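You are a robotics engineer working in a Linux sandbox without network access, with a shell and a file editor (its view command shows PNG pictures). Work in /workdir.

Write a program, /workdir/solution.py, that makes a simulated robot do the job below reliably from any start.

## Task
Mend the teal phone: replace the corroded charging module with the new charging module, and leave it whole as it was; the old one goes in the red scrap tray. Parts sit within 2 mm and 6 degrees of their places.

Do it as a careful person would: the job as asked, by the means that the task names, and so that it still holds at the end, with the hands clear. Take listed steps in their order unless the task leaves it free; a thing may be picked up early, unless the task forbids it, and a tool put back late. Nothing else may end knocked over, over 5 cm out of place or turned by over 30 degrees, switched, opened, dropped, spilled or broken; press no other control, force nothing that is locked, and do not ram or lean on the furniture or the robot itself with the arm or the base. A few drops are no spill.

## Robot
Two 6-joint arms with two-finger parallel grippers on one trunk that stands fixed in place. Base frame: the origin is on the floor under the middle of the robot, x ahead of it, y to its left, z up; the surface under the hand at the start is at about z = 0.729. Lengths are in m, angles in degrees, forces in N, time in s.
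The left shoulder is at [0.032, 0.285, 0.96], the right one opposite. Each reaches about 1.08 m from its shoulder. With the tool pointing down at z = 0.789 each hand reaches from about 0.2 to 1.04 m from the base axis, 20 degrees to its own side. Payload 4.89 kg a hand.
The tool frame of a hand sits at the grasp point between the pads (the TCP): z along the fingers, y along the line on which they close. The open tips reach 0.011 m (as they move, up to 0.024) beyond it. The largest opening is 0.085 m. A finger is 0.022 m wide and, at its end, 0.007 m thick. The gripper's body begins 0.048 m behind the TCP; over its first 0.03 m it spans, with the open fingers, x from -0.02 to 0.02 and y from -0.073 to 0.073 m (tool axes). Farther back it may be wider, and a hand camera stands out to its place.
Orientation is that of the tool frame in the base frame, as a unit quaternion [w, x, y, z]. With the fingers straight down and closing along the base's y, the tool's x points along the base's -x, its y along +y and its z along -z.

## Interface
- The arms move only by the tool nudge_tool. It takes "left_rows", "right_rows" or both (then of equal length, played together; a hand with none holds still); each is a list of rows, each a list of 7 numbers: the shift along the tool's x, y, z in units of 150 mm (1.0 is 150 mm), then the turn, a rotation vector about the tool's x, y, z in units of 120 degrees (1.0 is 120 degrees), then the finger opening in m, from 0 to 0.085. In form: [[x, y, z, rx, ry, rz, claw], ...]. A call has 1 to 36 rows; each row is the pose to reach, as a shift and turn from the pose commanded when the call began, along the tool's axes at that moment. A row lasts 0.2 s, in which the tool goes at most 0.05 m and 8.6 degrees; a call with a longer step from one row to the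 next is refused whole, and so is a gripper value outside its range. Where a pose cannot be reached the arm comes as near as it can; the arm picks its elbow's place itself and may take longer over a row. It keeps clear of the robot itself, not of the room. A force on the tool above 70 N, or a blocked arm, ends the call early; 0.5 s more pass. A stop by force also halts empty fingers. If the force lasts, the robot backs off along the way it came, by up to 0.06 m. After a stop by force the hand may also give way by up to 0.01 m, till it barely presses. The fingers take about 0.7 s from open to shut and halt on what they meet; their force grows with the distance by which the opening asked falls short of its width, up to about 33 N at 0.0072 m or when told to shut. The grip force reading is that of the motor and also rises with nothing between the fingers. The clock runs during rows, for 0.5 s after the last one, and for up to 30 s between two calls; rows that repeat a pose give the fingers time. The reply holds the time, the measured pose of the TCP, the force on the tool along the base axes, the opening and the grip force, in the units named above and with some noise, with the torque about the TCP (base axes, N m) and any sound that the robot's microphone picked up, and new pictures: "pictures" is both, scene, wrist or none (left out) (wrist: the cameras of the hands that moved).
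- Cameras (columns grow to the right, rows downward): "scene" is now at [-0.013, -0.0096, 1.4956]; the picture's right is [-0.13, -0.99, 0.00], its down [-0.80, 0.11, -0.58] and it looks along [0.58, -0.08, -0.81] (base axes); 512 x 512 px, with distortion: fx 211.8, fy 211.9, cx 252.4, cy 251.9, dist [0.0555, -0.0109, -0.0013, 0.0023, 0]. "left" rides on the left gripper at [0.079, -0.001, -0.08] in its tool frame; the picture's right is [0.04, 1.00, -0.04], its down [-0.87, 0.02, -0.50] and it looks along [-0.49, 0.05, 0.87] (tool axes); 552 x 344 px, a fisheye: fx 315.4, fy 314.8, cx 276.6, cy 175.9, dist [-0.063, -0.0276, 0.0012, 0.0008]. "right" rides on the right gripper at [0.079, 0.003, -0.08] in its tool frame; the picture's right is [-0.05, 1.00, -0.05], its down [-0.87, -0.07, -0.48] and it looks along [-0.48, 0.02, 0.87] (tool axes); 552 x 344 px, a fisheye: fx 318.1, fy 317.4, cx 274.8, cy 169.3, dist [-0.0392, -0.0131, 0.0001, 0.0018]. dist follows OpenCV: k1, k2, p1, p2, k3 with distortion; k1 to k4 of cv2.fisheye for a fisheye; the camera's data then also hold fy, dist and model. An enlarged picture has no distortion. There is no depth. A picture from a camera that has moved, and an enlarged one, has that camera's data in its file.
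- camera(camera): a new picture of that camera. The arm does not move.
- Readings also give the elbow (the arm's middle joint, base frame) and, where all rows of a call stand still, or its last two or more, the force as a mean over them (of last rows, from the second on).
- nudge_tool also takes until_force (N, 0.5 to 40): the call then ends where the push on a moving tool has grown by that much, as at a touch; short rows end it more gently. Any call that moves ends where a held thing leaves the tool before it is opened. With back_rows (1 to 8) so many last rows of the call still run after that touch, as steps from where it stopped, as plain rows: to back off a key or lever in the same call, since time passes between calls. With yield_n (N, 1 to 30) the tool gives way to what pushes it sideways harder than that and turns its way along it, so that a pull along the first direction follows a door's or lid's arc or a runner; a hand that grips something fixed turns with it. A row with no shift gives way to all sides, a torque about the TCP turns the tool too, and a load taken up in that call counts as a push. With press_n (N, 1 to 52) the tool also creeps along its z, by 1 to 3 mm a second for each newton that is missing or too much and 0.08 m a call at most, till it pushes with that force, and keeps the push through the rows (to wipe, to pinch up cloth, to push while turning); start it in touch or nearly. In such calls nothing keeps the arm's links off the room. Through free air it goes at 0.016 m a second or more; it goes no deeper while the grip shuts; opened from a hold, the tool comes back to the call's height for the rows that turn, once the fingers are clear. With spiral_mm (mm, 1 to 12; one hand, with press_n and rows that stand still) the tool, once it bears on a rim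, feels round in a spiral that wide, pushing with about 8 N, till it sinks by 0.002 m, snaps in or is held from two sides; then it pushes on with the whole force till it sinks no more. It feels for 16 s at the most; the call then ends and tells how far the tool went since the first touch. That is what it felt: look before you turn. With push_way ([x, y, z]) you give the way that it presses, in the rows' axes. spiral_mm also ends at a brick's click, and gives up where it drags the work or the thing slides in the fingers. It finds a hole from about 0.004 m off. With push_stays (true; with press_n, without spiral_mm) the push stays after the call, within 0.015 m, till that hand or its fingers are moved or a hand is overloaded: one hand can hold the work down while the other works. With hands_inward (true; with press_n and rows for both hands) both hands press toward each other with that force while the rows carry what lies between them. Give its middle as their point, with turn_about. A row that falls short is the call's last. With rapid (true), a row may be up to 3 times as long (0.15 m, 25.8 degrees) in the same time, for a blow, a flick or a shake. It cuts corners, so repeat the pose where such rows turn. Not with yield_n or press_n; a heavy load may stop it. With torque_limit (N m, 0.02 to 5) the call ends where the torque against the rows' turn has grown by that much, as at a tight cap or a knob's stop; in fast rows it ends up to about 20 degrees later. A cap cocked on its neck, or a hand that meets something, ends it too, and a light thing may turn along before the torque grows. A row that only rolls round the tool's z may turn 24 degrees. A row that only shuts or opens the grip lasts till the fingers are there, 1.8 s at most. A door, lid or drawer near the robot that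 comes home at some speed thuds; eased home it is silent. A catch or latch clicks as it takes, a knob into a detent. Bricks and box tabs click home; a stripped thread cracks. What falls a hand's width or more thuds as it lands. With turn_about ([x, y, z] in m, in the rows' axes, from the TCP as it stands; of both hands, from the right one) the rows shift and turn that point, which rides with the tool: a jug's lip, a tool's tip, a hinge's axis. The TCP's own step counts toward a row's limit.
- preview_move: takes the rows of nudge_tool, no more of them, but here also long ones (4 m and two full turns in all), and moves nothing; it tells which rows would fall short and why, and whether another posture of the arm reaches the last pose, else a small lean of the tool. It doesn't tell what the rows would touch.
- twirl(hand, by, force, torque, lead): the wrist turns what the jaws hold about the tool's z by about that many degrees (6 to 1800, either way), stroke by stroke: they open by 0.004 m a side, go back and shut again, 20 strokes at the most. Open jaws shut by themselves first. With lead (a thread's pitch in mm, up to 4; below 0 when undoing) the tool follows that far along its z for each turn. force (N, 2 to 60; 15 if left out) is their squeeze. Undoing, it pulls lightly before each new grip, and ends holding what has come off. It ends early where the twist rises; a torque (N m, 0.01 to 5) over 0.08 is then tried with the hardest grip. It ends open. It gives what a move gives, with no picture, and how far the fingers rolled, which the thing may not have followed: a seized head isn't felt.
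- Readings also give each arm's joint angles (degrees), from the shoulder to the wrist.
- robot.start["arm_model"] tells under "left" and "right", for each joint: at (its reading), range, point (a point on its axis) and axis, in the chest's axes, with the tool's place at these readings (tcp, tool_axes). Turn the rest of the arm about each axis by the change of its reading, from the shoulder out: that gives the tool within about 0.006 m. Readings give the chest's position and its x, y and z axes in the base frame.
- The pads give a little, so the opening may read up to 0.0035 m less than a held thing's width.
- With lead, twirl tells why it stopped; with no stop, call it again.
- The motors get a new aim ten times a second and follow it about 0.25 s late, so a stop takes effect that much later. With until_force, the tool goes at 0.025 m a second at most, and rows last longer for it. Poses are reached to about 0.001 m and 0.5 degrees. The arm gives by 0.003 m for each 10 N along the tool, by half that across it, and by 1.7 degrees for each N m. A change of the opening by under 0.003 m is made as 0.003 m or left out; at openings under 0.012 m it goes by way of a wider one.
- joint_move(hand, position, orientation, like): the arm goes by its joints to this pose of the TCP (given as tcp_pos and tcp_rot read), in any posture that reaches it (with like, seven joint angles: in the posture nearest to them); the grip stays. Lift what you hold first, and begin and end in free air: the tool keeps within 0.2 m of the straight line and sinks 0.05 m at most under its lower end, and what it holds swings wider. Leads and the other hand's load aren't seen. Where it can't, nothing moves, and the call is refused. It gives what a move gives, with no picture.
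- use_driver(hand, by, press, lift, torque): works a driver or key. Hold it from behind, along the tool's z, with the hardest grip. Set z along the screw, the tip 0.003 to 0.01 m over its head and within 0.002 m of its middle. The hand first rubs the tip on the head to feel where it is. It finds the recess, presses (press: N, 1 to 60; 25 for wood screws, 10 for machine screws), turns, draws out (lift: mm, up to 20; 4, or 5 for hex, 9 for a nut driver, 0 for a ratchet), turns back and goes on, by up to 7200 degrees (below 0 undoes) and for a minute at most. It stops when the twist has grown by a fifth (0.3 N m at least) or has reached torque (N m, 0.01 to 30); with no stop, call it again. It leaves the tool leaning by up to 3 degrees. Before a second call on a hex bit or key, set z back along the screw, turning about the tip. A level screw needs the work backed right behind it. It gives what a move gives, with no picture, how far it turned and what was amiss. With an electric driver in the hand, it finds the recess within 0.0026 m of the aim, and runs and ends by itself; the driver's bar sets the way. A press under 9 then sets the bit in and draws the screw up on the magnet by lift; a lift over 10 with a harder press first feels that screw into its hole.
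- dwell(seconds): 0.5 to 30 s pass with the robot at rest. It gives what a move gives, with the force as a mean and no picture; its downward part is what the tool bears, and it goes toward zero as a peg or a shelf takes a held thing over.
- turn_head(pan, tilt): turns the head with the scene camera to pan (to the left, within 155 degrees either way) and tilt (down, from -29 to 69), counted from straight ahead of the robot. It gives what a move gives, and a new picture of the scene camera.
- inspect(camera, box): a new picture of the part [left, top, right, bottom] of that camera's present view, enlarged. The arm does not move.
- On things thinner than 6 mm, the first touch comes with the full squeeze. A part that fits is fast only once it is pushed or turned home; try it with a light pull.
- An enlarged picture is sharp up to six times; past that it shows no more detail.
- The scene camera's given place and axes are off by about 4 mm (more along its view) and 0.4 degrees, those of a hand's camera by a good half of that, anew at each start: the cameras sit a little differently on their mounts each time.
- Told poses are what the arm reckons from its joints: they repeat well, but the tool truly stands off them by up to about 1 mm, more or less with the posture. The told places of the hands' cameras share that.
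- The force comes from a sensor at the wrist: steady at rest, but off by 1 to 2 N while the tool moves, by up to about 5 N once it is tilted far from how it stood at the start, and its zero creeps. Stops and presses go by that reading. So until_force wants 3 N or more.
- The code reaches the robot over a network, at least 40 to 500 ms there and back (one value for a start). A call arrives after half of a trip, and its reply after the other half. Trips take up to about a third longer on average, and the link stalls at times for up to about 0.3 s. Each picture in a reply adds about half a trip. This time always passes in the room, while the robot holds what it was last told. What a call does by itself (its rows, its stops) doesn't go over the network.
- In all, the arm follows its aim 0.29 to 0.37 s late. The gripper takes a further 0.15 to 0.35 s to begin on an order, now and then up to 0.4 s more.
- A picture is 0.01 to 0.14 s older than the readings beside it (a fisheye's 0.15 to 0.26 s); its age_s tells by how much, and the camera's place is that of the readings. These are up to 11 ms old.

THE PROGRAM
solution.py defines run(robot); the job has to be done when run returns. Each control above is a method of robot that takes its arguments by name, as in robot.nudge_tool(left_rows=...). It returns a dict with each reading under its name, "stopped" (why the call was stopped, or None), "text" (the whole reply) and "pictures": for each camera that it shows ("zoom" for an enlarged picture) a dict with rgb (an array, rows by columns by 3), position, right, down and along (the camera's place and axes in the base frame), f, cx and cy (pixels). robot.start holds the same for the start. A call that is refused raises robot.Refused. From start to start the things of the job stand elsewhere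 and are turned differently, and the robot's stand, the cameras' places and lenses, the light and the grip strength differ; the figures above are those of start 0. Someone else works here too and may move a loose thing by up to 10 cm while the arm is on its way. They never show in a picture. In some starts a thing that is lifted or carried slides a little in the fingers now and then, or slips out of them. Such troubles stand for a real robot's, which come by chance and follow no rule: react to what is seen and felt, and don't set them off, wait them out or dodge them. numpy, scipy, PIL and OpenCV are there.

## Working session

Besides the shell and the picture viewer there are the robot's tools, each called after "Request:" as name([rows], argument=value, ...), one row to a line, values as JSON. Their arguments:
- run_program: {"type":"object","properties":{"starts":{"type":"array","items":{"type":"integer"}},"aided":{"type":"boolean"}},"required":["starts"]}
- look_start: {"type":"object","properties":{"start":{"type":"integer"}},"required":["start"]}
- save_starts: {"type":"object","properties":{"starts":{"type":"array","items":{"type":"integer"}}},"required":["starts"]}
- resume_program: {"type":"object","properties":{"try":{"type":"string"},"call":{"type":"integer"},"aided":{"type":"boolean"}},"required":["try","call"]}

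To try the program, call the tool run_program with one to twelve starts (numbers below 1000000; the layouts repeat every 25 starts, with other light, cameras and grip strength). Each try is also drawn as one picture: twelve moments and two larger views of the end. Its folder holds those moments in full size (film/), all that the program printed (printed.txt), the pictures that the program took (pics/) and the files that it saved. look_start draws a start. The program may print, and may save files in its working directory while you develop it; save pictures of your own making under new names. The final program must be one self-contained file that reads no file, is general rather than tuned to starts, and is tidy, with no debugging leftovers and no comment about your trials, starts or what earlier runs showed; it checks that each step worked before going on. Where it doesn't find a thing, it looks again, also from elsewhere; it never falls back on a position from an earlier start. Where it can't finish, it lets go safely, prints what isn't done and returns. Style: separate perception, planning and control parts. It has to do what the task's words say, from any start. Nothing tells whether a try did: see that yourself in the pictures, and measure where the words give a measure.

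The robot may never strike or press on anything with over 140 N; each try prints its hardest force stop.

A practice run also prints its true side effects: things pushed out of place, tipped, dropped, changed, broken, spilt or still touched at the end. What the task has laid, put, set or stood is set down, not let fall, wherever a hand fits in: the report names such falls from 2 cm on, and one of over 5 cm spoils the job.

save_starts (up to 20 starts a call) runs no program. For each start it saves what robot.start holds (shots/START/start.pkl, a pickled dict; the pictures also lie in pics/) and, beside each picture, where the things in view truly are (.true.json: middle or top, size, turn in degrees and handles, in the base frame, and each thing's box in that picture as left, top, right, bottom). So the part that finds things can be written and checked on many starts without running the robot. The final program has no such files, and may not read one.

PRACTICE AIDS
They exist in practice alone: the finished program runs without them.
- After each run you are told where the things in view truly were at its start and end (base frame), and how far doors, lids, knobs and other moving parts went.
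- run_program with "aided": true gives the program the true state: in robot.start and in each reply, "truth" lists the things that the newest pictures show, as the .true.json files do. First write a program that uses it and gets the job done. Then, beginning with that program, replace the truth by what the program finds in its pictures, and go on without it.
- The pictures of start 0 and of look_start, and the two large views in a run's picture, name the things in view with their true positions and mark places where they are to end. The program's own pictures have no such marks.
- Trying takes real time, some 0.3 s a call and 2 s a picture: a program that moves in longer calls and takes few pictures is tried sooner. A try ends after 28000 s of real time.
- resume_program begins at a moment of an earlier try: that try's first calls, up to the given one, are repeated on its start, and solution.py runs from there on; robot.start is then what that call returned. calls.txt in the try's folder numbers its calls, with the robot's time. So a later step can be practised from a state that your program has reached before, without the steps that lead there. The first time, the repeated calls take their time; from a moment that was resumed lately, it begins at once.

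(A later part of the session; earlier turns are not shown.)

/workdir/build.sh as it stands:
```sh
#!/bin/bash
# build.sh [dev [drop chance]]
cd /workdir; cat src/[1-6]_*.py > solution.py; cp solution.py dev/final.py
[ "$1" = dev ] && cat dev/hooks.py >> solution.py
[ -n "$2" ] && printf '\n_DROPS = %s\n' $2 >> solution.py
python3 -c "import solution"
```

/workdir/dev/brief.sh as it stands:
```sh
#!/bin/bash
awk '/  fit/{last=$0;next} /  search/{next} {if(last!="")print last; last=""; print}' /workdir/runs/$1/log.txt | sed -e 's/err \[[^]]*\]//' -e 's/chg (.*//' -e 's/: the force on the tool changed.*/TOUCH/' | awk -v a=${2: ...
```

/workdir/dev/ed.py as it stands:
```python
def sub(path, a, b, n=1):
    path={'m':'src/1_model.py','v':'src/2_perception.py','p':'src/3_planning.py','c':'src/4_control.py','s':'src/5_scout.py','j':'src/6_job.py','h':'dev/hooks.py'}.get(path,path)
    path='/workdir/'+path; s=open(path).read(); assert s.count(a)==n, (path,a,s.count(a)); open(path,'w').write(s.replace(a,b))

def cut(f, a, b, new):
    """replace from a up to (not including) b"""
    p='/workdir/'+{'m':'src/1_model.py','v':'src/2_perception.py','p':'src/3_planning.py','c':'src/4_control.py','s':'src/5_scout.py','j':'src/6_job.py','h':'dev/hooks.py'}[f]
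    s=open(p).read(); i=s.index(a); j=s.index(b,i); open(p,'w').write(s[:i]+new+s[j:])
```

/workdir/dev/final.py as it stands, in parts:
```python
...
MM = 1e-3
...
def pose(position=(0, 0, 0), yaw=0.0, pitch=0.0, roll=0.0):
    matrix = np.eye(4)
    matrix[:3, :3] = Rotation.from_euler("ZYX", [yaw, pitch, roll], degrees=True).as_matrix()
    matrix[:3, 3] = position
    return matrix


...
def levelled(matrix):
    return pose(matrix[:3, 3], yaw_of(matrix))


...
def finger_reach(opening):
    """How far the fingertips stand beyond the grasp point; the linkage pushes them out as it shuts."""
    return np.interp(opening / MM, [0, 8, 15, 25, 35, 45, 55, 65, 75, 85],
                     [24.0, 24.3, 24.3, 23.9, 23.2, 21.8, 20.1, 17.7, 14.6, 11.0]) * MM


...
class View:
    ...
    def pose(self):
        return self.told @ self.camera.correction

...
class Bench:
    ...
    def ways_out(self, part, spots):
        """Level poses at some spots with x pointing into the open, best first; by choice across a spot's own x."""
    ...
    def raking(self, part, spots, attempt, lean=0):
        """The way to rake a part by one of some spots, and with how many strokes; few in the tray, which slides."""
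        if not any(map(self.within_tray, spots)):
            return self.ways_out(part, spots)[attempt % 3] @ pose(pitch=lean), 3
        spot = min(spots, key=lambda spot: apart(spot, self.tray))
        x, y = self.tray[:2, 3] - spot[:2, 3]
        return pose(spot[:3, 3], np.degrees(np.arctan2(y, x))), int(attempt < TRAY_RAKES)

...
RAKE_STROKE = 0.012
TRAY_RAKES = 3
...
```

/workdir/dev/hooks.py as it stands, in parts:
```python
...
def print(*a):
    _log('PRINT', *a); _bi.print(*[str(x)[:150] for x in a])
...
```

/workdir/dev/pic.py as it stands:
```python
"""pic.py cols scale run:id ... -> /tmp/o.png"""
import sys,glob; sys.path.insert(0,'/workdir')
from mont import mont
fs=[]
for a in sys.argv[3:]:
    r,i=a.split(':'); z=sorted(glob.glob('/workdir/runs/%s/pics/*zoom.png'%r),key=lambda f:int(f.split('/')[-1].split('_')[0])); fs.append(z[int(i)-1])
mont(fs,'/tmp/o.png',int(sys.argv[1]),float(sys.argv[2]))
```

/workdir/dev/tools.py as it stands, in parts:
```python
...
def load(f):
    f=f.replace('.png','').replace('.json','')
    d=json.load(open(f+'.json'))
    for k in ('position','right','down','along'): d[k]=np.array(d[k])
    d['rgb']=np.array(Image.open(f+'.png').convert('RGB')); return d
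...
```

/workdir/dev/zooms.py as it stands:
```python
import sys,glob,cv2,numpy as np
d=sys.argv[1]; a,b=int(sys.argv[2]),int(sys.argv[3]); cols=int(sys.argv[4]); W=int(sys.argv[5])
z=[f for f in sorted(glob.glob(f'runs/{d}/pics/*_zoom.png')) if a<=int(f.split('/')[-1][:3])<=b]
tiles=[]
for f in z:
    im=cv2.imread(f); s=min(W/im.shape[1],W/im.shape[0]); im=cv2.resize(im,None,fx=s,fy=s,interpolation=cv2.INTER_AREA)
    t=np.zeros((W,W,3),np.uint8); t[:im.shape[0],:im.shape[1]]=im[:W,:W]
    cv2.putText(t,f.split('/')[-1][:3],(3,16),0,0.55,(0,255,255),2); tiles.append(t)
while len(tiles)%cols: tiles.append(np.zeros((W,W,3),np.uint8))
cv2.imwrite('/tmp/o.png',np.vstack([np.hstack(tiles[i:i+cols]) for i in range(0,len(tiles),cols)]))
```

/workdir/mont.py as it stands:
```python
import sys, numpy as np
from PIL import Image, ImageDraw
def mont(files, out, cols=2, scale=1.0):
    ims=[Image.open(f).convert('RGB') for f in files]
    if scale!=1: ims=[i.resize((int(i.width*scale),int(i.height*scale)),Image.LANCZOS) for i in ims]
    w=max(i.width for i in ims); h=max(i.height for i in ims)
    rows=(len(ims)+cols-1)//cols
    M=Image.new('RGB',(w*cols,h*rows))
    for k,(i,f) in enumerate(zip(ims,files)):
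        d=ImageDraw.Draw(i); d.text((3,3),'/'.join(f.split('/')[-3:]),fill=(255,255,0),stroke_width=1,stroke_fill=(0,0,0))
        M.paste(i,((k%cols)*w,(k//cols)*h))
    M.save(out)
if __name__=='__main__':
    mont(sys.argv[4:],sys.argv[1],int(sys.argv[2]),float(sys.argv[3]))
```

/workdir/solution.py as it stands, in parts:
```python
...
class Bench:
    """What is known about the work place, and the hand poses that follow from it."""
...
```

```bash
cd /workdir && dev/brief.sh 065_start417 144 | grep -v "screws\|follow\|mvL   tip\|seek" | cut -c1-130 | grep -v "score 0.[0-4]" | head -50; ls runs/065_start417/pics | grep zoom.png | sed -n '23p;40p;5p'; python3 dev/pic.py 3 0.8 065_start417:5 065_start417:23 065_start417:40
```

```text
144 960.4     mvL F tip (-167.0 1.3 -20.5 | -72.9 -20.0 -0.2)  w 0.0/0.0 g 25 f [-0.5 -1.2 -0.5] 
145 961.9     mvL F tip (-167.0 1.0 -22.3 | -72.9 -20.0 -0.2)  w 0.0/0.0 g 25 f [-0.2 -1.   0.8] TOUCH
146 963.2     mvL F tip (-167.1 1.1 -22.3 | -72.9 -20.0 -0.2)  w 0.0/0.0 g 25 f [-0.3 -1.   0.4] TOUCH
147 965.8     mvL F tip (-169.5 9.2 -22.4 | -73.1 -20.5 0.2)  w 0.0/0.0 g 25 f [ 2.5 -5.7  8.7] 
148 967.1     mvL F tip (-170.5 10.3 -22.2 | -73.1 -20.6 0.2)  w 0.0/0.0 g 25 f [ 0.3 -1.3  0.2] TOUCH
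149 968.4     mvL F tip (-170.5 11.5 -22.5 | -73.0 -19.8 0.0)  w 0.0/0.0 g 25 f [ 0.6 -0.8 -0.2] TOUCH
150 969.8     mvL F tip (-170.5 11.6 -22.4 | -73.0 -19.9 0.0)  w 0.0/0.0 g 25 f [ 0.3 -0.5 -0.4] TOUCH
151 972.3     mvL F tip (-172.4 19.8 -22.4 | -73.1 -20.4 0.2)  w 0.0/0.0 g 25 f [ 3.6 -4.9  8.1] 
154 979.4  -hunt link strip
160 995.1   newcomer link strip 66 (405.2 55.9 739.7 | -155.0 0.0 0.0) None
194 1068.5 PRINT Trying again: the link strip does not lie flat
194 1068.5  -let_go
194 1068.5 == put_in link strip
198 1080.3  -hunt link strip
204 1095.7   newcomer link strip 88 (405.1 55.8 739.7 | -155.0 0.0 0.0) None
236 1164.9  -rake
238 1177.1     mvL F tip (-214.3 19.6 -16.3 | 13.0 20.0 0.3)  w 0.0/0.0 g 22 f [-0.3  1.   0.1] )TOUCH
239 1178.4     mvL F tip (-214.3 19.5 -16.3 | 13.0 20.0 0.3)  w 0.0/0.0 g 22 f [-0.2  0.7 -0.5] TOUCH
240 1180.9     mvL F tip (-204.0 22.4 -19.9 | 13.0 20.0 0.3)  w 0.0/0.0 g 23 f [-0.5  0.1 -1.1] 
241 1182.5     mvL F tip (-203.7 21.9 -22.2 | 13.0 20.0 0.3)  w 0.0/0.0 g 23 f [-0.8  0.4 -0.6] TOUCH
242 1183.9     mvL F tip (-203.7 21.9 -22.2 | 13.0 20.0 0.3)  w 0.0/0.0 g 22 f [-0.5  0.2 -0.8] TOUCH
243 1185.4     mvL F tip (-203.4 22.1 -22.2 | 13.0 20.0 0.3)  w 0.0/0.0 g 23 f [-0.2  0.5 -0.7] TOUCH
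244 1186.7     mvL F tip (-203.6 22.0 -22.2 | 13.0 20.0 0.3)  w 0.0/0.0 g 22 f [-0.8  0.2 -1.3] TOUCH
245 1188.0     mvL F tip (-203.6 22.0 -22.2 | 13.0 20.0 0.3)  w 0.0/0.0 g 22 f [-0.6 -0.3 -0.9] TOUCH
246 1189.5     mvL F tip (-203.3 22.1 -22.2 | 13.0 20.2 0.2)  w 0.0/0.0 g 22 f [-0.5  0.3 -1.2] TOUCH
249 1195.9  -hunt link strip
255 1212.9   newcomer link strip 108 (402.1 50.6 739.7 | -156.5 0.0 0.0) None
257 1219.2   fit link strip [109] score 0.79 seat (-205.8 8.8 -26.7 | -168.4 -0.2 -1.7) 
259 1223.9   fit link strip [110] score 0.99 seat (-204.7 8.1 -28.5 | -167.4 2.7 -0.3) 
259 1223.9  -grasp link strip
261 1230.7     mvL F tip (-178.5 13.6 -15.4 | 12.4 -2.6 0.1)  w 20.4/20.1 g 0 f [ 0.   0.3 -0.6] 
262 1232.8     mvL F tip (-178.4 13.7 -22.5 | 12.4 -2.5 0.2)  w 20.4/20.1 g 0 f [0.  0.4 0.2] 
264 1236.1   hold Hold(width=14.7, depth=4.2, at=(31, 0), yaw=0.0, play=7.0, tight=False, lean=0)
265 1237.6  -carry
267 1241.3   fit link strip [111] score 0.95 seat (-1.0 0.1 14.1 | -1.2 2.4 0.2) 
267 1241.3   slide link strip (-0.9 0.2 1.2 | -1.1 2.5 -0.1)
267 1241.3  -lower
269 1244.7     mvL F tip (27.7 -0.6 10.4 | 0.9 -2.8 0.2)  w 13.2/8.1 g 18 f [0.2 0.2 0. ] 
270 1247.0     mvL F tip (28.1 -0.6 5.8 | 0.9 -2.8 0.2)  w 13.2/8.1 g 18 f [-0.3  0.4  0.1] TOUCH
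271 1248.5     mvL F tip (28.0 -0.6 5.7 | 0.9 -2.7 0.2)  w 13.2/8.1 g 18 f [-0.4  0.   0.2] TOUCH
271 1248.5   rest -0.1
275 1253.8   fit link strip [112] score 0.96 seat (0.2 -0.3 1.1 | -0.0 -0.4 -0.3) 
275 1253.8  -press_home link strip
277 1259.6     mvL F tip (-0.6 -0.2 3.6 | 0.2 -0.0 0.3)  w 0.0/0.0 g 21 f [-0.1  0.6  1.4] TOUCH
278 1261.1     mvL F tip (-0.6 -0.2 3.6 | 0.2 -0.0 0.3)  w 0.0/0.0 g 22 f [0.  0.5 1.2] TOUCH
278 1261.1   proud 1.1
283 1269.3     mvL F tip (-0.8 0.2 2.3 | 0.2 -0.3 0.2)  w 0.0/0.0 g 21 f [-0.2  0.   0.5] TOUCH
284 1270.8     mvL F tip (-0.8 0.2 2.3 | 0.2 -0.3 0.2)  w 0.0/0.0 g 21 f [-0.2  0.2  0.9] TOUCH
284 1270.8   proud -0.2
285 1271.9 PRINT The phone is mended and the corroded module lies in the scrap tray.
356_zoom.png
407_zoom.png
443_zoom.png
```

View /tmp/o.png

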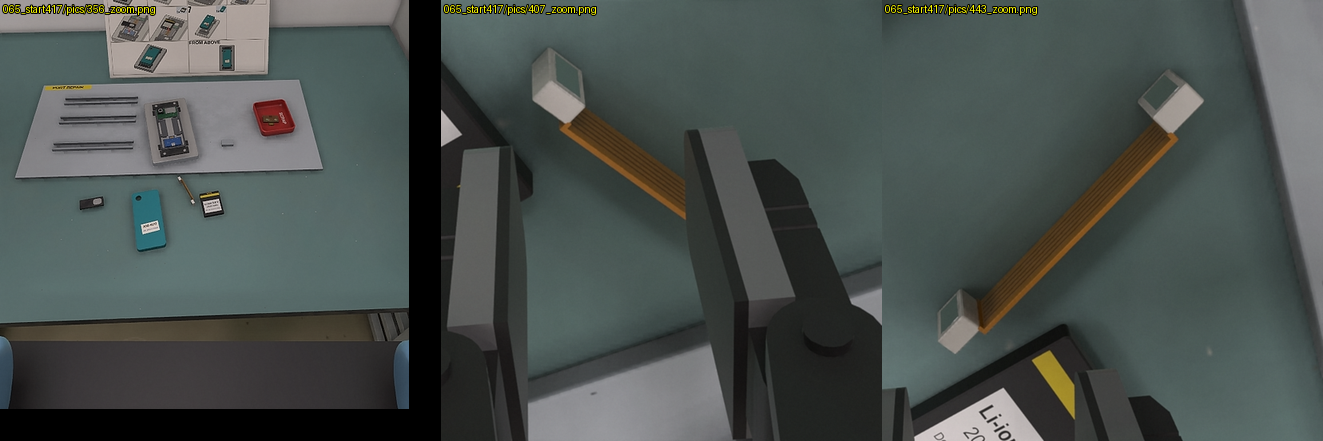

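```bash
cd /workdir && PYTHONPATH=dev python3 - <<'E'
from ed import sub
sub('p','''    def raking(self, part, spots, attempt, lean=0):
        """The way to rake a part by one of some spots, and with how many strokes; few in the tray, which slides."""
        if not any(map(self.within_tray, spots)):
            return self.ways_out(part, spots)[attempt % 3] @ pose(pitch=lean), 3
''','''    def raking(self, part, spots, attempt, strokes=(1, 1, 1)):
        """The way to rake a part by one of some spots, and the strokes along it; few in the tray, which slides."""
        if not any(map(self.within_tray, spots)):
            return self.ways_out(part, spots)[attempt % 3], strokes
''')
sub('p','''int(attempt < TRAY_RAKES)''','''strokes[:1] if attempt < TRAY_RAKES else ()''')
sub('p','''len(pushes)], 4''','''len(pushes)], (1, 1, 1, 1)''')
sub('p','''TOPPLING_LEAN = 20          # degrees; under level fingertips a part that stands on edge may just slide along
''','''TO_AND_FRO = (1, 1, 1, -1)  # strokes for a part that stands on edge, which may topple one way only
''')
sub('j','''pose((-3 * MM, 0, finger_reach(0)))''','''pose((-3 * MM, 0, 0))''')
sub('j','''levelled(way)[:3, 0] * RAKE_STROKE''','''way[:3, 0] * stroke * RAKE_STROKE''')
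sub('j','''        for _ in range(strokes):''','''        for stroke in strokes:''')
sub('j','''TOPPLING_LEAN''','''TO_AND_FRO''')
E
python3 dev/resume.py -n 1 064_start417:289; awk 'length>120' dev/final.py
```

```text
064_start417 real call 295
```

Request:
resume_program(try="064_start417", call=295)

```text
start 417: the program ran to its end; ended at 920 s after 129 calls; force stops 0; side effects: none; picture: runs/066_start417/film.png
truly, at the start (base frame, m): phone body middle [0.615, 0.079, 0.754], turned -78.0 degrees; charging module middle [0.584, -0.052, 0.742], turned -93.0 degrees; teal back cover middle [0.615, 0.079, 0.757], turned -78.0 degrees; scrap top [0.652, -0.166, 0.737], turned -170.0 degrees; phone holder middle [0.615, 0.079, 0.742], turned -78.0 degrees; red scrap tray middle [0.652, -0.166, 0.744], turned -170.0 degrees; port repair parts board middle [0.642, 0.077, 0.733], turned -88.0 degrees; port repair leaflet middle [0.906, 0.043, 0.858], turned -88.0 degrees
truly, at the end (base frame, m): phone body middle [0.616, 0.079, 0.754], turned -78.0 degrees; charging module middle [0.574, 0.07, 0.755], turned -78.0 degrees; link strip middle [0.615, 0.079, 0.756], turned -78.0 degrees; speaker box middle [0.431, 0.23, 0.729], turned -78.0 degrees; flat battery middle [0.432, -0.022, 0.728], turned -84.0 degrees; teal back cover middle [0.396, 0.11, 0.731], turned -78.0 degrees; corroded charging module middle [0.647, -0.16, 0.739], turned 90.0 degrees; scrap top [0.652, -0.166, 0.737], turned -170.0 degrees
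Trying again: the fingers do not get down beside the link strip
Trying again: the link strip has tipped in the fingers
The phone is mended and the corroded module lies in the scrap tray.
```

```bash
cd /workdir && dev/brief.sh 066_start417 | grep -v "screws\|follow\|mvL   tip" | grep -A28 -- "-rake" | cut -c1-130 | head -60
```

```text
 43 722.4  -rake
 45 734.2     mvL F tip (-165.9 -3.1 -12.9 | -72.9 0.2 0.1)  w 0.0/0.0 g 22 f [-0.3  0.2  0.2] )TOUCH
 46 735.6     mvL F tip (-166.0 -3.0 -13.0 | -72.9 0.2 0.1)  w 0.0/0.0 g 21 f [0.3 0.  0.3] TOUCH
 47 738.2     mvL F tip (-162.4 -14.2 -17.1 | -72.9 0.2 0.1)  w 0.0/0.0 g 25 f [-0.3 -0.4 -0.4] 
 48 740.2     mvL F tip (-162.2 -14.2 -25.0 | -72.9 0.2 0.1)  w 0.0/0.0 g 21 f [-0.4 -0.3  0.9] TOUCH
 49 741.5     mvL F tip (-162.2 -14.2 -25.0 | -72.9 0.2 0.1)  w 0.0/0.0 g 21 f [-0.2 -0.1  0.4] TOUCH
 50 743.8     mvL F tip (-161.1 -21.6 -25.0 | -73.0 0.2 0.1)  w 0.0/0.0 g 25 f [-0.1  0.5 -0.5] TOUCH
 51 745.1     mvL F tip (-160.8 -21.4 -25.0 | -72.9 0.2 0.1)  w 0.0/0.0 g 21 f [-0.1  0.6 -0.3] TOUCH
 52 746.4     mvL F tip (-160.8 -21.4 -25.0 | -72.9 0.2 0.1)  w 0.0/0.0 g 21 f [ 0.3  0.6 -0.2] TOUCH
 53 748.3     mvL F tip (-158.9 -27.5 -25.1 | -73.0 0.2 0.1)  w 0.0/0.0 g 25 f [-0.2 -0.2  0.5] TOUCH
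 54 749.6     mvL F tip (-158.9 -27.5 -25.1 | -72.9 0.2 0.1)  w 0.0/0.0 g 21 f [-0.2 -0.1  0.5] TOUCH
 55 750.9     mvL F tip (-158.9 -27.5 -25.1 | -72.9 0.2 0.1)  w 0.0/0.0 g 21 f [-0.3 -0.1  0.5] TOUCH
 56 753.5     mvL F tip (-161.8 -16.6 -25.4 | -73.0 0.0 0.3)  w 0.0/0.0 g 20 f [ 0.1 -1.7  4.8] 
 59 761.6   fit link strip [22] score 0.00 seat (-104.7 -10.1 11.9 | -0.3 0.0 -0.1) 
 59 761.6  -hunt link strip
 59 761.6  -seek link strip
 61 765.7   fit link strip [23] score 0.66 seat (-157.8 -15.2 -25.8 | -163.6 -1.1 2.2) 
 63 774.1   fit link strip [24] score 0.96 seat (-158.1 -15.0 -27.8 | -164.1 -0.9 0.1) 
 63 774.1  -grasp link strip
 65 783.5     mvL F tip (-132.2 -7.2 -16.3 | 15.9 0.1 0.0)  w 20.0/20.1 g 0 f [-0.1 -0.1  0.2] 
 66 785.1     mvL F tip (-132.1 -7.4 -18.3 | 15.9 0.1 0.0)  w 20.0/20.1 g 0 f [-0.3 -0.1  0.4] TOUCH
 67 786.5     mvL F tip (-132.1 -7.4 -18.3 | 15.9 0.1 0.0)  w 20.0/20.1 g 0 f [-0.4  0.1  0.5] TOUCH
 67 786.5 PRINT Trying again: the fingers do not get down beside the link strip
 67 786.5  -let_go
 69 789.5 == put_in link strip
 74 799.3   fit link strip [26] score 0.94 seat (-158.4 -15.1 -27.4 | 16.2 -0.1 0.0) 
 74 799.3  -grasp link strip
 76 804.6     mvL F tip (-182.6 -22.0 -16.0 | 16.4 -0.1 0.2)  w 20.0/20.1 g 0 f [-0.5  0.7 -0.1] 
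 77 806.7     mvL F tip (-183.1 -21.9 -23.4 | 16.4 -0.1 0.2)  w 20.0/20.1 g 0 f [ 0.5 -0.6 -0.2] 
```

```bash
cd /workdir && cat >> solution.py <<'E'

_w0 = Bench.ways_out
Bench.ways_out = lambda b, p, s: sorted(_w0(b, p, s), key=lambda w: -w[:3, 0] @ b.phone[:3, 1])
E
```

```text
(no output)
```

Request:
resume_program(try="064_start417", call=295)

```text
start 417: the program ran to its end; ended at 829 s after 91 calls; force stops 0; side effects: none; picture: runs/067_start417/film.png
truly, at the start (base frame, m): phone body middle [0.615, 0.079, 0.754], turned -78.0 degrees; charging module middle [0.584, -0.052, 0.742], turned -93.0 degrees; teal back cover middle [0.615, 0.079, 0.757], turned -78.0 degrees; scrap top [0.652, -0.166, 0.737], turned -170.0 degrees; phone holder middle [0.615, 0.079, 0.742], turned -78.0 degrees; red scrap tray middle [0.652, -0.166, 0.744], turned -170.0 degrees; port repair parts board middle [0.642, 0.077, 0.733], turned -88.0 degrees; port repair leaflet middle [0.906, 0.043, 0.858], turned -88.0 degrees
truly, at the end (base frame, m): phone body middle [0.616, 0.079, 0.754], turned -78.0 degrees; charging module middle [0.574, 0.07, 0.755], turned -78.0 degrees; link strip middle [0.615, 0.079, 0.757], turned -79.0 degrees; speaker box middle [0.431, 0.23, 0.729], turned -78.0 degrees; flat battery middle [0.431, -0.016, 0.728], turned -78.0 degrees; teal back cover middle [0.396, 0.11, 0.731], turned -78.0 degrees; corroded charging module middle [0.647, -0.16, 0.739], turned 90.0 degrees; scrap top [0.652, -0.166, 0.737], turned -170.0 degrees
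The phone is mended and the corroded module lies in the scrap tray.
```

```bash
cd /workdir && dev/brief.sh 067_start417 | grep -v "screws\|follow\|mvL   tip" | grep -A20 -- "-rake" | cut -c1-130 | head -40; python3 - <<'E'
import re
# which calls belong to the strip's first press in 059_start314
L=open('/workdir/runs/059_start314/calls.txt').read().splitlines()
print([l.split()[0] for l in L if 'inspect' in l])
E
ls runs/059_start314/pics | grep zoom.png | cut -c1-3 | tr '\n' ' '
```

```text
 41 718.7  -rake
 44 731.3     mvL F tip (-164.6 -8.1 -13.1 | -73.3 0.3 -0.0)  w 0.0/0.0 g 20 f [-0.6  0.1  0.2] )TOUCH
 45 732.6     mvL F tip (-164.7 -8.1 -13.0 | -73.3 0.3 -0.0)  w 0.0/0.0 g 22 f [-0.4  0.  -0.3] TOUCH
 46 735.1     mvL F tip (-168.4 2.6 -12.9 | -73.3 0.1 0.1)  w 0.0/0.0 g 21 f [ 0.8 -0.9  2.3] 
 47 736.4     mvL F tip (-168.4 2.7 -12.9 | -73.3 0.2 0.1)  w 0.0/0.0 g 21 f [0.5 0.1 0.7] TOUCH
 48 737.7     mvL F tip (-168.5 3.1 -12.9 | -73.3 0.2 0.1)  w 0.0/0.0 g 21 f [ 0.2 -0.6  0.8] TOUCH
 49 740.3     mvL F tip (-171.8 14.9 -13.0 | -73.2 -0.0 0.2)  w 0.0/0.0 g 21 f [-0.3 -1.3  4.5] 
 50 741.6     mvL F tip (-171.6 14.9 -12.9 | -73.3 0.2 0.1)  w 0.0/0.0 g 21 f [0.  0.1 0.9] TOUCH
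 51 743.0     mvL F tip (-171.6 14.4 -13.2 | -73.3 0.2 0.1)  w 0.0/0.0 g 21 f [-0.4 -0.2  1. ] TOUCH
 52 745.5     mvL F tip (-175.5 26.4 -13.0 | -73.3 0.1 -0.1)  w 0.0/0.0 g 21 f [-1.  -0.6  3.6] 
 53 746.8     mvL F tip (-175.4 26.3 -13.0 | -73.3 0.2 0.1)  w 0.0/0.0 g 21 f [0.2 0.  1.3] TOUCH
 54 748.1     mvL F tip (-175.3 25.5 -13.0 | -73.3 0.2 0.1)  w 0.0/0.0 g 21 f [-0.3  0.6  0.9] TOUCH
 55 749.4     mvL F tip (-175.3 25.9 -13.0 | -73.3 0.2 0.1)  w 0.0/0.0 g 21 f [-0.4  0.3  0.7] TOUCH
 56 751.9     mvL F tip (-172.0 14.6 -17.3 | -73.3 0.2 0.1)  w 0.0/0.0 g 23 f [-0.4  0.6  0. ] 
 59 759.8   fit link strip [21] score 0.00 seat (-104.7 -10.1 11.9 | -0.3 0.0 -0.1) 
 59 759.8  -hunt link strip
 59 759.8  -seek link strip
 61 763.7   fit link strip [22] score 0.60 seat (-168.7 15.7 -25.6 | -163.7 -1.1 -1.2) 
 63 772.1   fit link strip [23] score 0.93 seat (-169.3 16.6 -27.4 | -164.2 -0.4 0.3) 
 63 772.1  -grasp link strip
 65 781.3     mvL F tip (-143.8 23.5 -15.7 | 15.8 0.2 -0.2)  w 20.4/20.1 g 0 f [-0.9  0.4  0. ] 
['4', '6', '9', '11', '13', '15', '17', '23', '25', '27', '35', '44', '46', '54', '64', '66', '74', '83', '85', '93', '102', '104', '114', '115', '123', '125', '127', '129', '131', '133', '135', '143', '151', '167', '169', '177', '185', '199', '216', '218', '226', '234', '247', '249', '257', '265', '281', '283', '291', '299', '313', '315', '323', '331', '346', '348']
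005 007 011 014 017 019 022 030 033 036 046 059 062 072 085 087 097 108 110 119 130 132 144 145 154 156 159 161 163 166 168 177 186 203 206 214 223 238 257 259 268 276 290 292 301 309 327 329 337 346 360 363 371 379 395 397 
```

```bash
cd /workdir && sed -n 185,217p runs/059_start314/calls.txt | tr '\n' ';'; python3 dev/zooms.py 059_start314 214 276 3 450; echo; dev/brief.sh 060_start314 | sed -n '/press_home link/,/== put/p' | cut -c1-130; echo; grep -h -A22 "press_home" runs/06[04]_*/log.txt runs/057_*/log.txt runs/056_*/log.txt | awk '/press_home/{n=$4" "$5; k=0} /proud/{k++; print n, k, $4}' | sort | awk '{key=$1" "$(NF-1); v=$NF; c[key]++; s[key]+=v; if(!(key in lo)||v<lo[key])lo[key]=v; if(!(key in hi)||v>hi[key])hi[key]=v} END{for(k in c)print k,c[k],lo[k],s[k]/c[k],hi[k]}' | sort
```

```text
185 366.0 s inspect;186 369.2 s nudge_tool;187 371.5 s nudge_tool;188 373.0 s nudge_tool;189 374.3 s nudge_tool;190 375.8 s nudge_tool;191 377.3 s nudge_tool;192 378.8 s nudge_tool;193 380.2 s nudge_tool;194 382.3 s nudge_tool;195 384.2 s nudge_tool;196 385.7 s nudge_tool;197 386.7 s nudge_tool;198 389.6 s nudge_tool;199 389.8 s inspect;200 392.0 s nudge_tool;201 393.4 s nudge_tool;202 395.5 s nudge_tool;203 397.6 s nudge_tool;204 399.0 s nudge_tool;205 401.3 s nudge_tool;206 402.6 s nudge_tool;207 406.6 s nudge_tool;208 407.7 s nudge_tool;209 410.9 s nudge_tool;210 413.4 s nudge_tool;211 414.8 s nudge_tool;212 416.6 s nudge_tool;213 418.3 s nudge_tool;214 419.3 s nudge_tool;215 423.4 s nudge_tool;216 423.6 s inspect;217 428.6 s nudge_tool;
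186 368.4  -press_home link strip
187 371.9     mvL   tip (-1.1 -0.0 8.5 | -0.1 0.1 0.0)  w 0.0/0.0 g 27 f [-1.   0.3  0.7] 
188 374.1     mvL F tip (-1.4 -0.1 3.6 | -0.1 0.1 0.0)  w 0.0/0.0 g 23 f [-0.4  0.7  1.3] TOUCH
189 375.6     mvL F tip (-1.4 -0.1 3.6 | -0.1 0.1 0.0)  w 0.0/0.0 g 23 f [-0.4  0.7  0.8] TOUCH
189 375.6   proud 1.0
190 376.9     mvL   tip (-1.4 -0.1 3.4 | -0.1 0.2 0.0)  w 0.0/0.0 g 23 f [-1.2  1.1  4.6] 
191 378.4     mvL   tip (-1.0 -0.5 3.1 | -0.1 0.0 -0.1)  w 0.0/0.0 g 23 f [-2.1  1.4  8.8] 
192 379.8     mvL   tip (-1.4 -0.1 2.0 | -0.1 0.1 0.0)  w 0.0/0.0 g 23 f [-4.   1.3 11.4] heard: snap 
193 381.5     mvL   tip (-1.2 -0.1 5.2 | -0.1 0.1 0.0)  w 0.0/0.0 g 26 f [-0.7  1.  -0.3] 
194 383.7     mvL F tip (-1.2 -0.2 2.3 | -0.1 0.1 0.0)  w 0.0/0.0 g 23 f [0.3 0.8 0.9] TOUCH
195 385.1     mvL F tip (-1.1 -0.3 2.3 | -0.1 0.1 0.0)  w 0.0/0.0 g 23 f [0.3 0.6 1.1] TOUCH
195 385.1   proud -0.3
196 386.2     mvL   tip (-1.3 -0.2 19.0 | -0.1 0.1 0.0)  w 0.0/0.0 g 27 f [-0.5  0.   0. ] 
196 386.2 == put_in speaker box

back 1 37 0.7 1.06216 1.4
back 2 37 -0.6 -0.148649 0.2
battery 1 37 0.7 1.28378 1.6
battery 2 37 -0.3 0.105405 0.4
link 1 37 0.5 1.07027 1.3
link 2 37 -0.6 -0.0837838 0.3
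new 1 38 0.9 1.32632 1.7
new 2 38 -0.2 0.136842 0.6
speaker 1 37 0.8 1.16486 1.6
speaker 2 37 -0.5 -0.0135135 0.3
```

View /tmp/o.png

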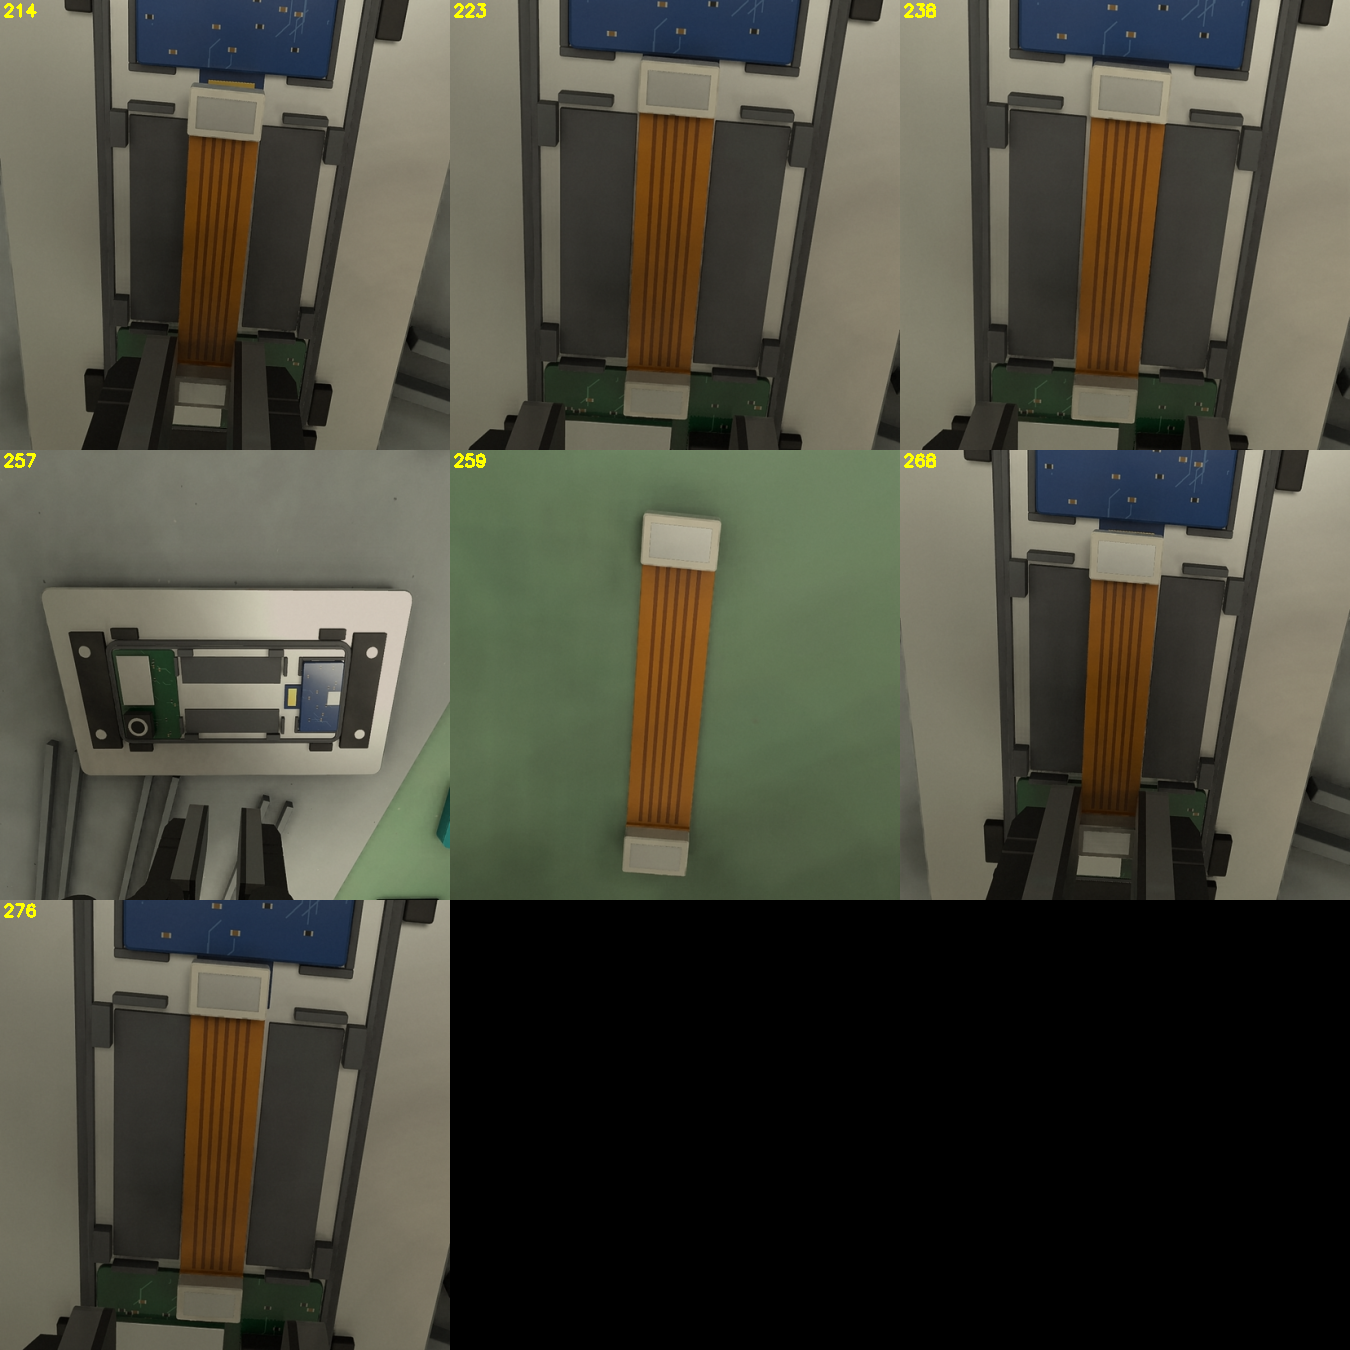

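```bash
cd /workdir && cat > solution.py <<'E'
def run(robot):
    s = robot.start
    print(s["time"], s["left_tcp_pos"], s["left_wrist_force"], (s["stopped"] or "")[:60], [l for l in s["text"].splitlines() if l.startswith("heard")])
    for i in range(2):
        s = robot.nudge_tool(left_rows=[[0, 0, k * 0.001 / 0.15, 0, 0, 0, 0] for k in range(1, 6)], until_force=3.5)
        print(s["time"], s["left_tcp_pos"], s["left_wrist_force"], (s["stopped"] or "")[:60])
E
python3 - <<'E'
import pickle
st,c=pickle.load(open('/workdir/runs/060_start314/calls.pkl','rb'))
for i in (188,192,193,194,195): print(i,c[i-1][2]['left_tcp_pos'],(c[i-1][2]['stopped'] or '')[:40])
E
```

```text
188 [0.6744, 0.1566, 0.7921] stopped in row 8 (left hand): the force 
192 [0.6744, 0.1566, 0.7905] 
193 [0.6746, 0.1567, 0.7937] 
194 [0.6746, 0.1566, 0.7908] stopped in row 7 (left hand): the force 
195 [0.6747, 0.1566, 0.7908] stopped in row 4 (left hand): the force 
```

Request:
resume_program(try="059_start314", call=196)

```text
start 314: the program ran to its end; ended at 389 s after 2 calls; force stops 0; side effects: cp strip is still touched; picture: runs/068_start314/film.png
truly, at the start (base frame, m): phone body middle [0.676, 0.157, 0.767], turned -66.0 degrees; charging module middle [0.635, 0.001, 0.755], turned -93.0 degrees; teal back cover middle [0.676, 0.157, 0.771], turned -66.0 degrees; scrap top [0.731, -0.085, 0.75], turned 154.0 degrees; phone holder middle [0.676, 0.157, 0.755], turned -66.0 degrees; port repair parts board middle [0.688, 0.138, 0.746], turned -83.0 degrees; red scrap tray middle [0.731, -0.085, 0.756], turned 154.0 degrees
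truly, at the end (base frame, m): phone body middle [0.675, 0.157, 0.767], turned -66.0 degrees; charging module middle [0.635, 0.139, 0.768], turned -66.0 degrees; link strip middle [0.675, 0.157, 0.771], turned -66.0 degrees; speaker box middle [0.494, 0.041, 0.742], turned -66.0 degrees; flat battery middle [0.456, 0.29, 0.741], turned -66.0 degrees; teal back cover middle [0.437, 0.155, 0.744], turned -66.0 degrees; corroded charging module middle [0.732, -0.089, 0.752], turned -115.0 degrees; scrap top [0.731, -0.085, 0.75], turned 154.0 degrees; phone holder middle [0.675, 0.157, 0.755], turned -66.0 degrees; port repair parts board middle [0.688, 0.138, 0.746], turned -83.0 degrees; red scrap tray middle [0.731, -0.085, 0.756], turned 154.0 degrees; port repair leaflet middle [0.952, 0.132, 0.871], turned -84.0 degrees
385.7 [0.6749, 0.1571, 0.7921] [-0.5, -0.7, 1.6] stopped in row 4 (left hand): the force on the tool changed  []
387.1 [0.675, 0.157, 0.7921] [-0.4, -0.4, 1.5] stopped in row 4 (left hand): the force on the tool changed 
388.6 [0.675, 0.1569, 0.7921] [0.0, -0.4, 1.8] stopped in row 4 (left hand): the force on the tool changed
```

Request:
resume_program(try="059_start314", call=193)

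```text
start 314: the program ran to its end; ended at 383 s after 2 calls; force stops 0; side effects: cp strip is still touched; picture: runs/069_start314/film.png
truly, at the start (base frame, m): phone body middle [0.676, 0.157, 0.767], turned -66.0 degrees; charging module middle [0.635, 0.001, 0.755], turned -93.0 degrees; teal back cover middle [0.676, 0.157, 0.771], turned -66.0 degrees; scrap top [0.731, -0.085, 0.75], turned 154.0 degrees; phone holder middle [0.676, 0.157, 0.755], turned -66.0 degrees; port repair parts board middle [0.688, 0.138, 0.746], turned -83.0 degrees; red scrap tray middle [0.731, -0.085, 0.756], turned 154.0 degrees
truly, at the end (base frame, m): phone body middle [0.675, 0.157, 0.767], turned -66.0 degrees; charging module middle [0.635, 0.139, 0.768], turned -66.0 degrees; link strip middle [0.674, 0.157, 0.771], turned -66.0 degrees; speaker box middle [0.494, 0.041, 0.742], turned -66.0 degrees; flat battery middle [0.456, 0.29, 0.741], turned -66.0 degrees; teal back cover middle [0.437, 0.155, 0.744], turned -66.0 degrees; corroded charging module middle [0.732, -0.089, 0.752], turned -115.0 degrees; scrap top [0.731, -0.085, 0.75], turned 154.0 degrees; phone holder middle [0.675, 0.157, 0.755], turned -66.0 degrees; port repair parts board middle [0.688, 0.138, 0.746], turned -83.0 degrees; red scrap tray middle [0.731, -0.085, 0.756], turned 154.0 degrees; port repair leaflet middle [0.952, 0.132, 0.871], turned -84.0 degrees
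380.2 [0.675, 0.1567, 0.7912] [-2.5, -0.2, 18.7]  ['heard: snap']
381.5 [0.675, 0.1566, 0.7917] [-0.6, 0.0, 2.5] stopped in row 3 (left hand): the force on the tool changed 
383.0 [0.6743, 0.157, 0.7919] [0.3, 0.2, 1.5] stopped in row 3 (left hand): the force on the tool changed
```

```bash
cd /workdir && dev/brief.sh 060_start314 | sed -n '/press_home new/,/== put/p' | cut -c1-130; sed -n 151,167p runs/059_start314/calls.txt | tr '\n' ';'; echo; sed -n 234,247p runs/059_start314/calls.txt | tr '\n' ';'; python3 - <<'E'
import pickle
st,c=pickle.load(open('/workdir/runs/060_start314/calls.pkl','rb'))
for i in range(150,168): print(i,c[i-1][2].get('left_tcp_pos'),(c[i-1][2]['stopped'] or '')[:20])
E
cat > solution.py <<'E'
def run(robot):
    s = robot.start
    print(s["time"], s["left_tcp_pos"], s["left_wrist_force"], (s["stopped"] or "")[:60], [l for l in s["text"].splitlines() if l.startswith("heard")])
E
```

```text
151 305.3  -press_home new module
152 308.7     mvL   tip (-49.2 -0.3 11.8 | 0.1 -0.1 -0.1)  w 0.0/0.0 g 24 f [-1.2  0.7  0.6] 
153 310.9     mvL F tip (-48.8 0.4 6.7 | 0.1 -0.1 -0.1)  w 0.0/0.0 g 24 f [-1.   0.6  1.1] TOUCH
154 312.4     mvL F tip (-48.7 0.3 6.6 | 0.1 -0.1 -0.1)  w 0.0/0.0 g 23 f [-0.9  0.4  1.4] TOUCH
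154 312.4   proud 1.2
155 313.7     mvL   tip (-48.8 0.2 6.5 | 0.1 -0.1 -0.1)  w 0.0/0.0 g 23 f [-2.   0.4  5.4] 
156 315.1     mvL   tip (-49.0 0.1 6.4 | 0.1 0.0 -0.2)  w 0.0/0.0 g 23 f [-1.   0.9  9. ] 
157 316.6     mvL   tip (-48.9 -0.0 6.3 | 0.1 0.0 -0.2)  w 0.0/0.0 g 23 f [-2.   1.3 13.8] 
158 318.0     mvL   tip (-48.9 -0.1 6.2 | -0.1 0.0 -0.2)  w 0.0/0.0 g 23 f [-3.2  2.2 18. ] 
159 319.5     mvL   tip (-48.6 -0.1 5.9 | -0.1 -0.0 -0.4)  w 0.0/0.0 g 23 f [-4.2  0.1 22.6] 
160 321.0     mvL   tip (-48.5 0.1 5.9 | 0.1 -0.2 -0.4)  w 0.0/0.0 g 23 f [-1.9  0.1 24.5] 
161 322.4     mvL   tip (-48.9 0.1 5.0 | 0.1 -0.2 -0.3)  w 0.0/0.0 g 23 f [-2.2  2.9 27.1] heard: snap 
162 324.7     mvL   tip (-49.3 0.5 8.5 | 0.1 0.2 -0.1)  w 0.0/0.0 g 23 f [-0.5  0.3  0.7] 
163 326.5     mvL F tip (-49.1 0.5 5.4 | 0.1 0.2 -0.1)  w 0.0/0.0 g 23 f [-1.2  0.1  1.6] TOUCH
164 327.9     mvL F tip (-49.1 0.4 5.4 | 0.1 0.2 -0.1)  w 0.0/0.0 g 23 f [-1.   0.1  1.3] TOUCH
164 327.9   proud -0.0
165 329.0     mvL   tip (-49.4 0.3 19.4 | 0.1 0.2 -0.1)  w 0.0/0.0 g 23 f [-0.9  0.4 -0.6] 
165 329.0 == put_in link strip
151 303.9 s inspect;152 307.0 s nudge_tool;153 309.2 s nudge_tool;154 310.6 s nudge_tool;155 311.8 s nudge_tool;156 313.3 s nudge_tool;157 314.7 s nudge_tool;158 316.2 s nudge_tool;159 317.8 s nudge_tool;160 319.2 s nudge_tool;161 321.3 s nudge_tool;162 323.3 s nudge_tool;163 324.8 s nudge_tool;164 325.9 s nudge_tool;165 326.9 s nudge_tool;166 331.6 s nudge_tool;167 331.8 s inspect;
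234 457.4 s inspect;235 460.4 s nudge_tool;236 462.8 s nudge_tool;237 464.3 s nudge_tool;238 465.6 s nudge_tool;239 467.1 s nudge_tool;240 468.5 s nudge_tool;241 470.2 s nudge_tool;242 472.4 s nudge_tool;243 473.7 s nudge_tool;244 474.7 s nudge_tool;245 475.8 s nudge_tool;246 480.6 s nudge_tool;247 480.9 s inspect;150 [0.6307, 0.1372, 0.8161] 
151 None 
152 [0.6307, 0.137, 0.8003] 
153 [0.6308, 0.1378, 0.7952] stopped in row 8 (le
154 [0.6309, 0.1377, 0.7951] stopped in row 4 (le
155 [0.6309, 0.1376, 0.795] 
156 [0.6308, 0.1375, 0.7949] 
157 [0.6309, 0.1374, 0.7948] 
158 [0.6309, 0.1373, 0.7947] 
159 [0.6312, 0.1375, 0.7944] 
160 [0.6311, 0.1377, 0.7944] 
161 [0.6308, 0.1375, 0.7935] 
162 [0.6304, 0.1377, 0.797] 
163 [0.6306, 0.1378, 0.7939] stopped in row 6 (le
164 [0.6306, 0.1377, 0.7939] stopped in row 3 (le
165 [0.6304, 0.1375, 0.8079] 
166 [0.6301, 0.1376, 0.8246] 
167 [0.665, 0.1802, 0.8697] 
```

```bash
cd /workdir && cat solution.py && ls runs | tail -3
```

```text
def run(robot):
    s = robot.start
    print(s["time"], s["left_tcp_pos"], s["left_wrist_force"], (s["stopped"] or "")[:60], [l for l in s["text"].splitlines() if l.startswith("heard")])
067_start417
068_start314
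069_start314
```

Request:
resume_program(try="059_start314", call=160)

```text
start 314: the program ran to its end; ended at 319 s after 0 calls; force stops 0; side effects: cp module is still touched; picture: runs/070_start314/film.png
truly, at the start (base frame, m): phone body middle [0.676, 0.157, 0.767], turned -66.0 degrees; charging module middle [0.635, 0.001, 0.755], turned -93.0 degrees; teal back cover middle [0.676, 0.157, 0.771], turned -66.0 degrees; scrap top [0.731, -0.085, 0.75], turned 154.0 degrees; phone holder middle [0.676, 0.157, 0.755], turned -66.0 degrees; port repair parts board middle [0.688, 0.138, 0.746], turned -83.0 degrees; red scrap tray middle [0.731, -0.085, 0.756], turned 154.0 degrees
truly, at the end (base frame, m): phone body middle [0.675, 0.157, 0.767], turned -66.0 degrees; charging module middle [0.634, 0.139, 0.768], turned -66.0 degrees; link strip middle [0.494, -0.054, 0.741], turned -66.0 degrees; speaker box middle [0.494, 0.041, 0.742], turned -66.0 degrees; flat battery middle [0.456, 0.29, 0.741], turned -66.0 degrees; teal back cover middle [0.437, 0.155, 0.744], turned -66.0 degrees; corroded charging module middle [0.732, -0.089, 0.752], turned -115.0 degrees; scrap top [0.731, -0.085, 0.75], turned 154.0 degrees; phone holder middle [0.675, 0.157, 0.755], turned -66.0 degrees; port repair parts board middle [0.688, 0.138, 0.746], turned -83.0 degrees; red scrap tray middle [0.731, -0.085, 0.756], turned 154.0 degrees; port repair leaflet middle [0.952, 0.132, 0.871], turned -84.0 degrees
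319.2 [0.6304, 0.1374, 0.7936] [-2.4, 0.2, 24.8]  ['heard: snap']
```

Request:
resume_program(try="059_start314", call=163)

```text
start 314: the program ran to its end; ended at 325 s after 0 calls; force stops 0; side effects: cp module is still touched; picture: runs/071_start314/film.png
truly, at the start (base frame, m): phone body middle [0.676, 0.157, 0.767], turned -66.0 degrees; charging module middle [0.635, 0.001, 0.755], turned -93.0 degrees; teal back cover middle [0.676, 0.157, 0.771], turned -66.0 degrees; scrap top [0.731, -0.085, 0.75], turned 154.0 degrees; phone holder middle [0.676, 0.157, 0.755], turned -66.0 degrees; port repair parts board middle [0.688, 0.138, 0.746], turned -83.0 degrees; red scrap tray middle [0.731, -0.085, 0.756], turned 154.0 degrees
truly, at the end (base frame, m): phone body middle [0.675, 0.157, 0.767], turned -66.0 degrees; charging module middle [0.634, 0.139, 0.768], turned -66.0 degrees; link strip middle [0.494, -0.054, 0.741], turned -66.0 degrees; speaker box middle [0.494, 0.041, 0.742], turned -66.0 degrees; flat battery middle [0.456, 0.29, 0.741], turned -66.0 degrees; teal back cover middle [0.437, 0.155, 0.744], turned -66.0 degrees; corroded charging module middle [0.732, -0.089, 0.752], turned -115.0 degrees; scrap top [0.731, -0.085, 0.75], turned 154.0 degrees; phone holder middle [0.675, 0.157, 0.755], turned -66.0 degrees; port repair parts board middle [0.688, 0.138, 0.746], turned -83.0 degrees; red scrap tray middle [0.731, -0.085, 0.756], turned 154.0 degrees; port repair leaflet middle [0.952, 0.132, 0.871], turned -84.0 degrees
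324.8 [0.6303, 0.1373, 0.794] [-0.7, -0.1, 1.2] stopped in row 4 (left hand): the force on the tool changed  []
```

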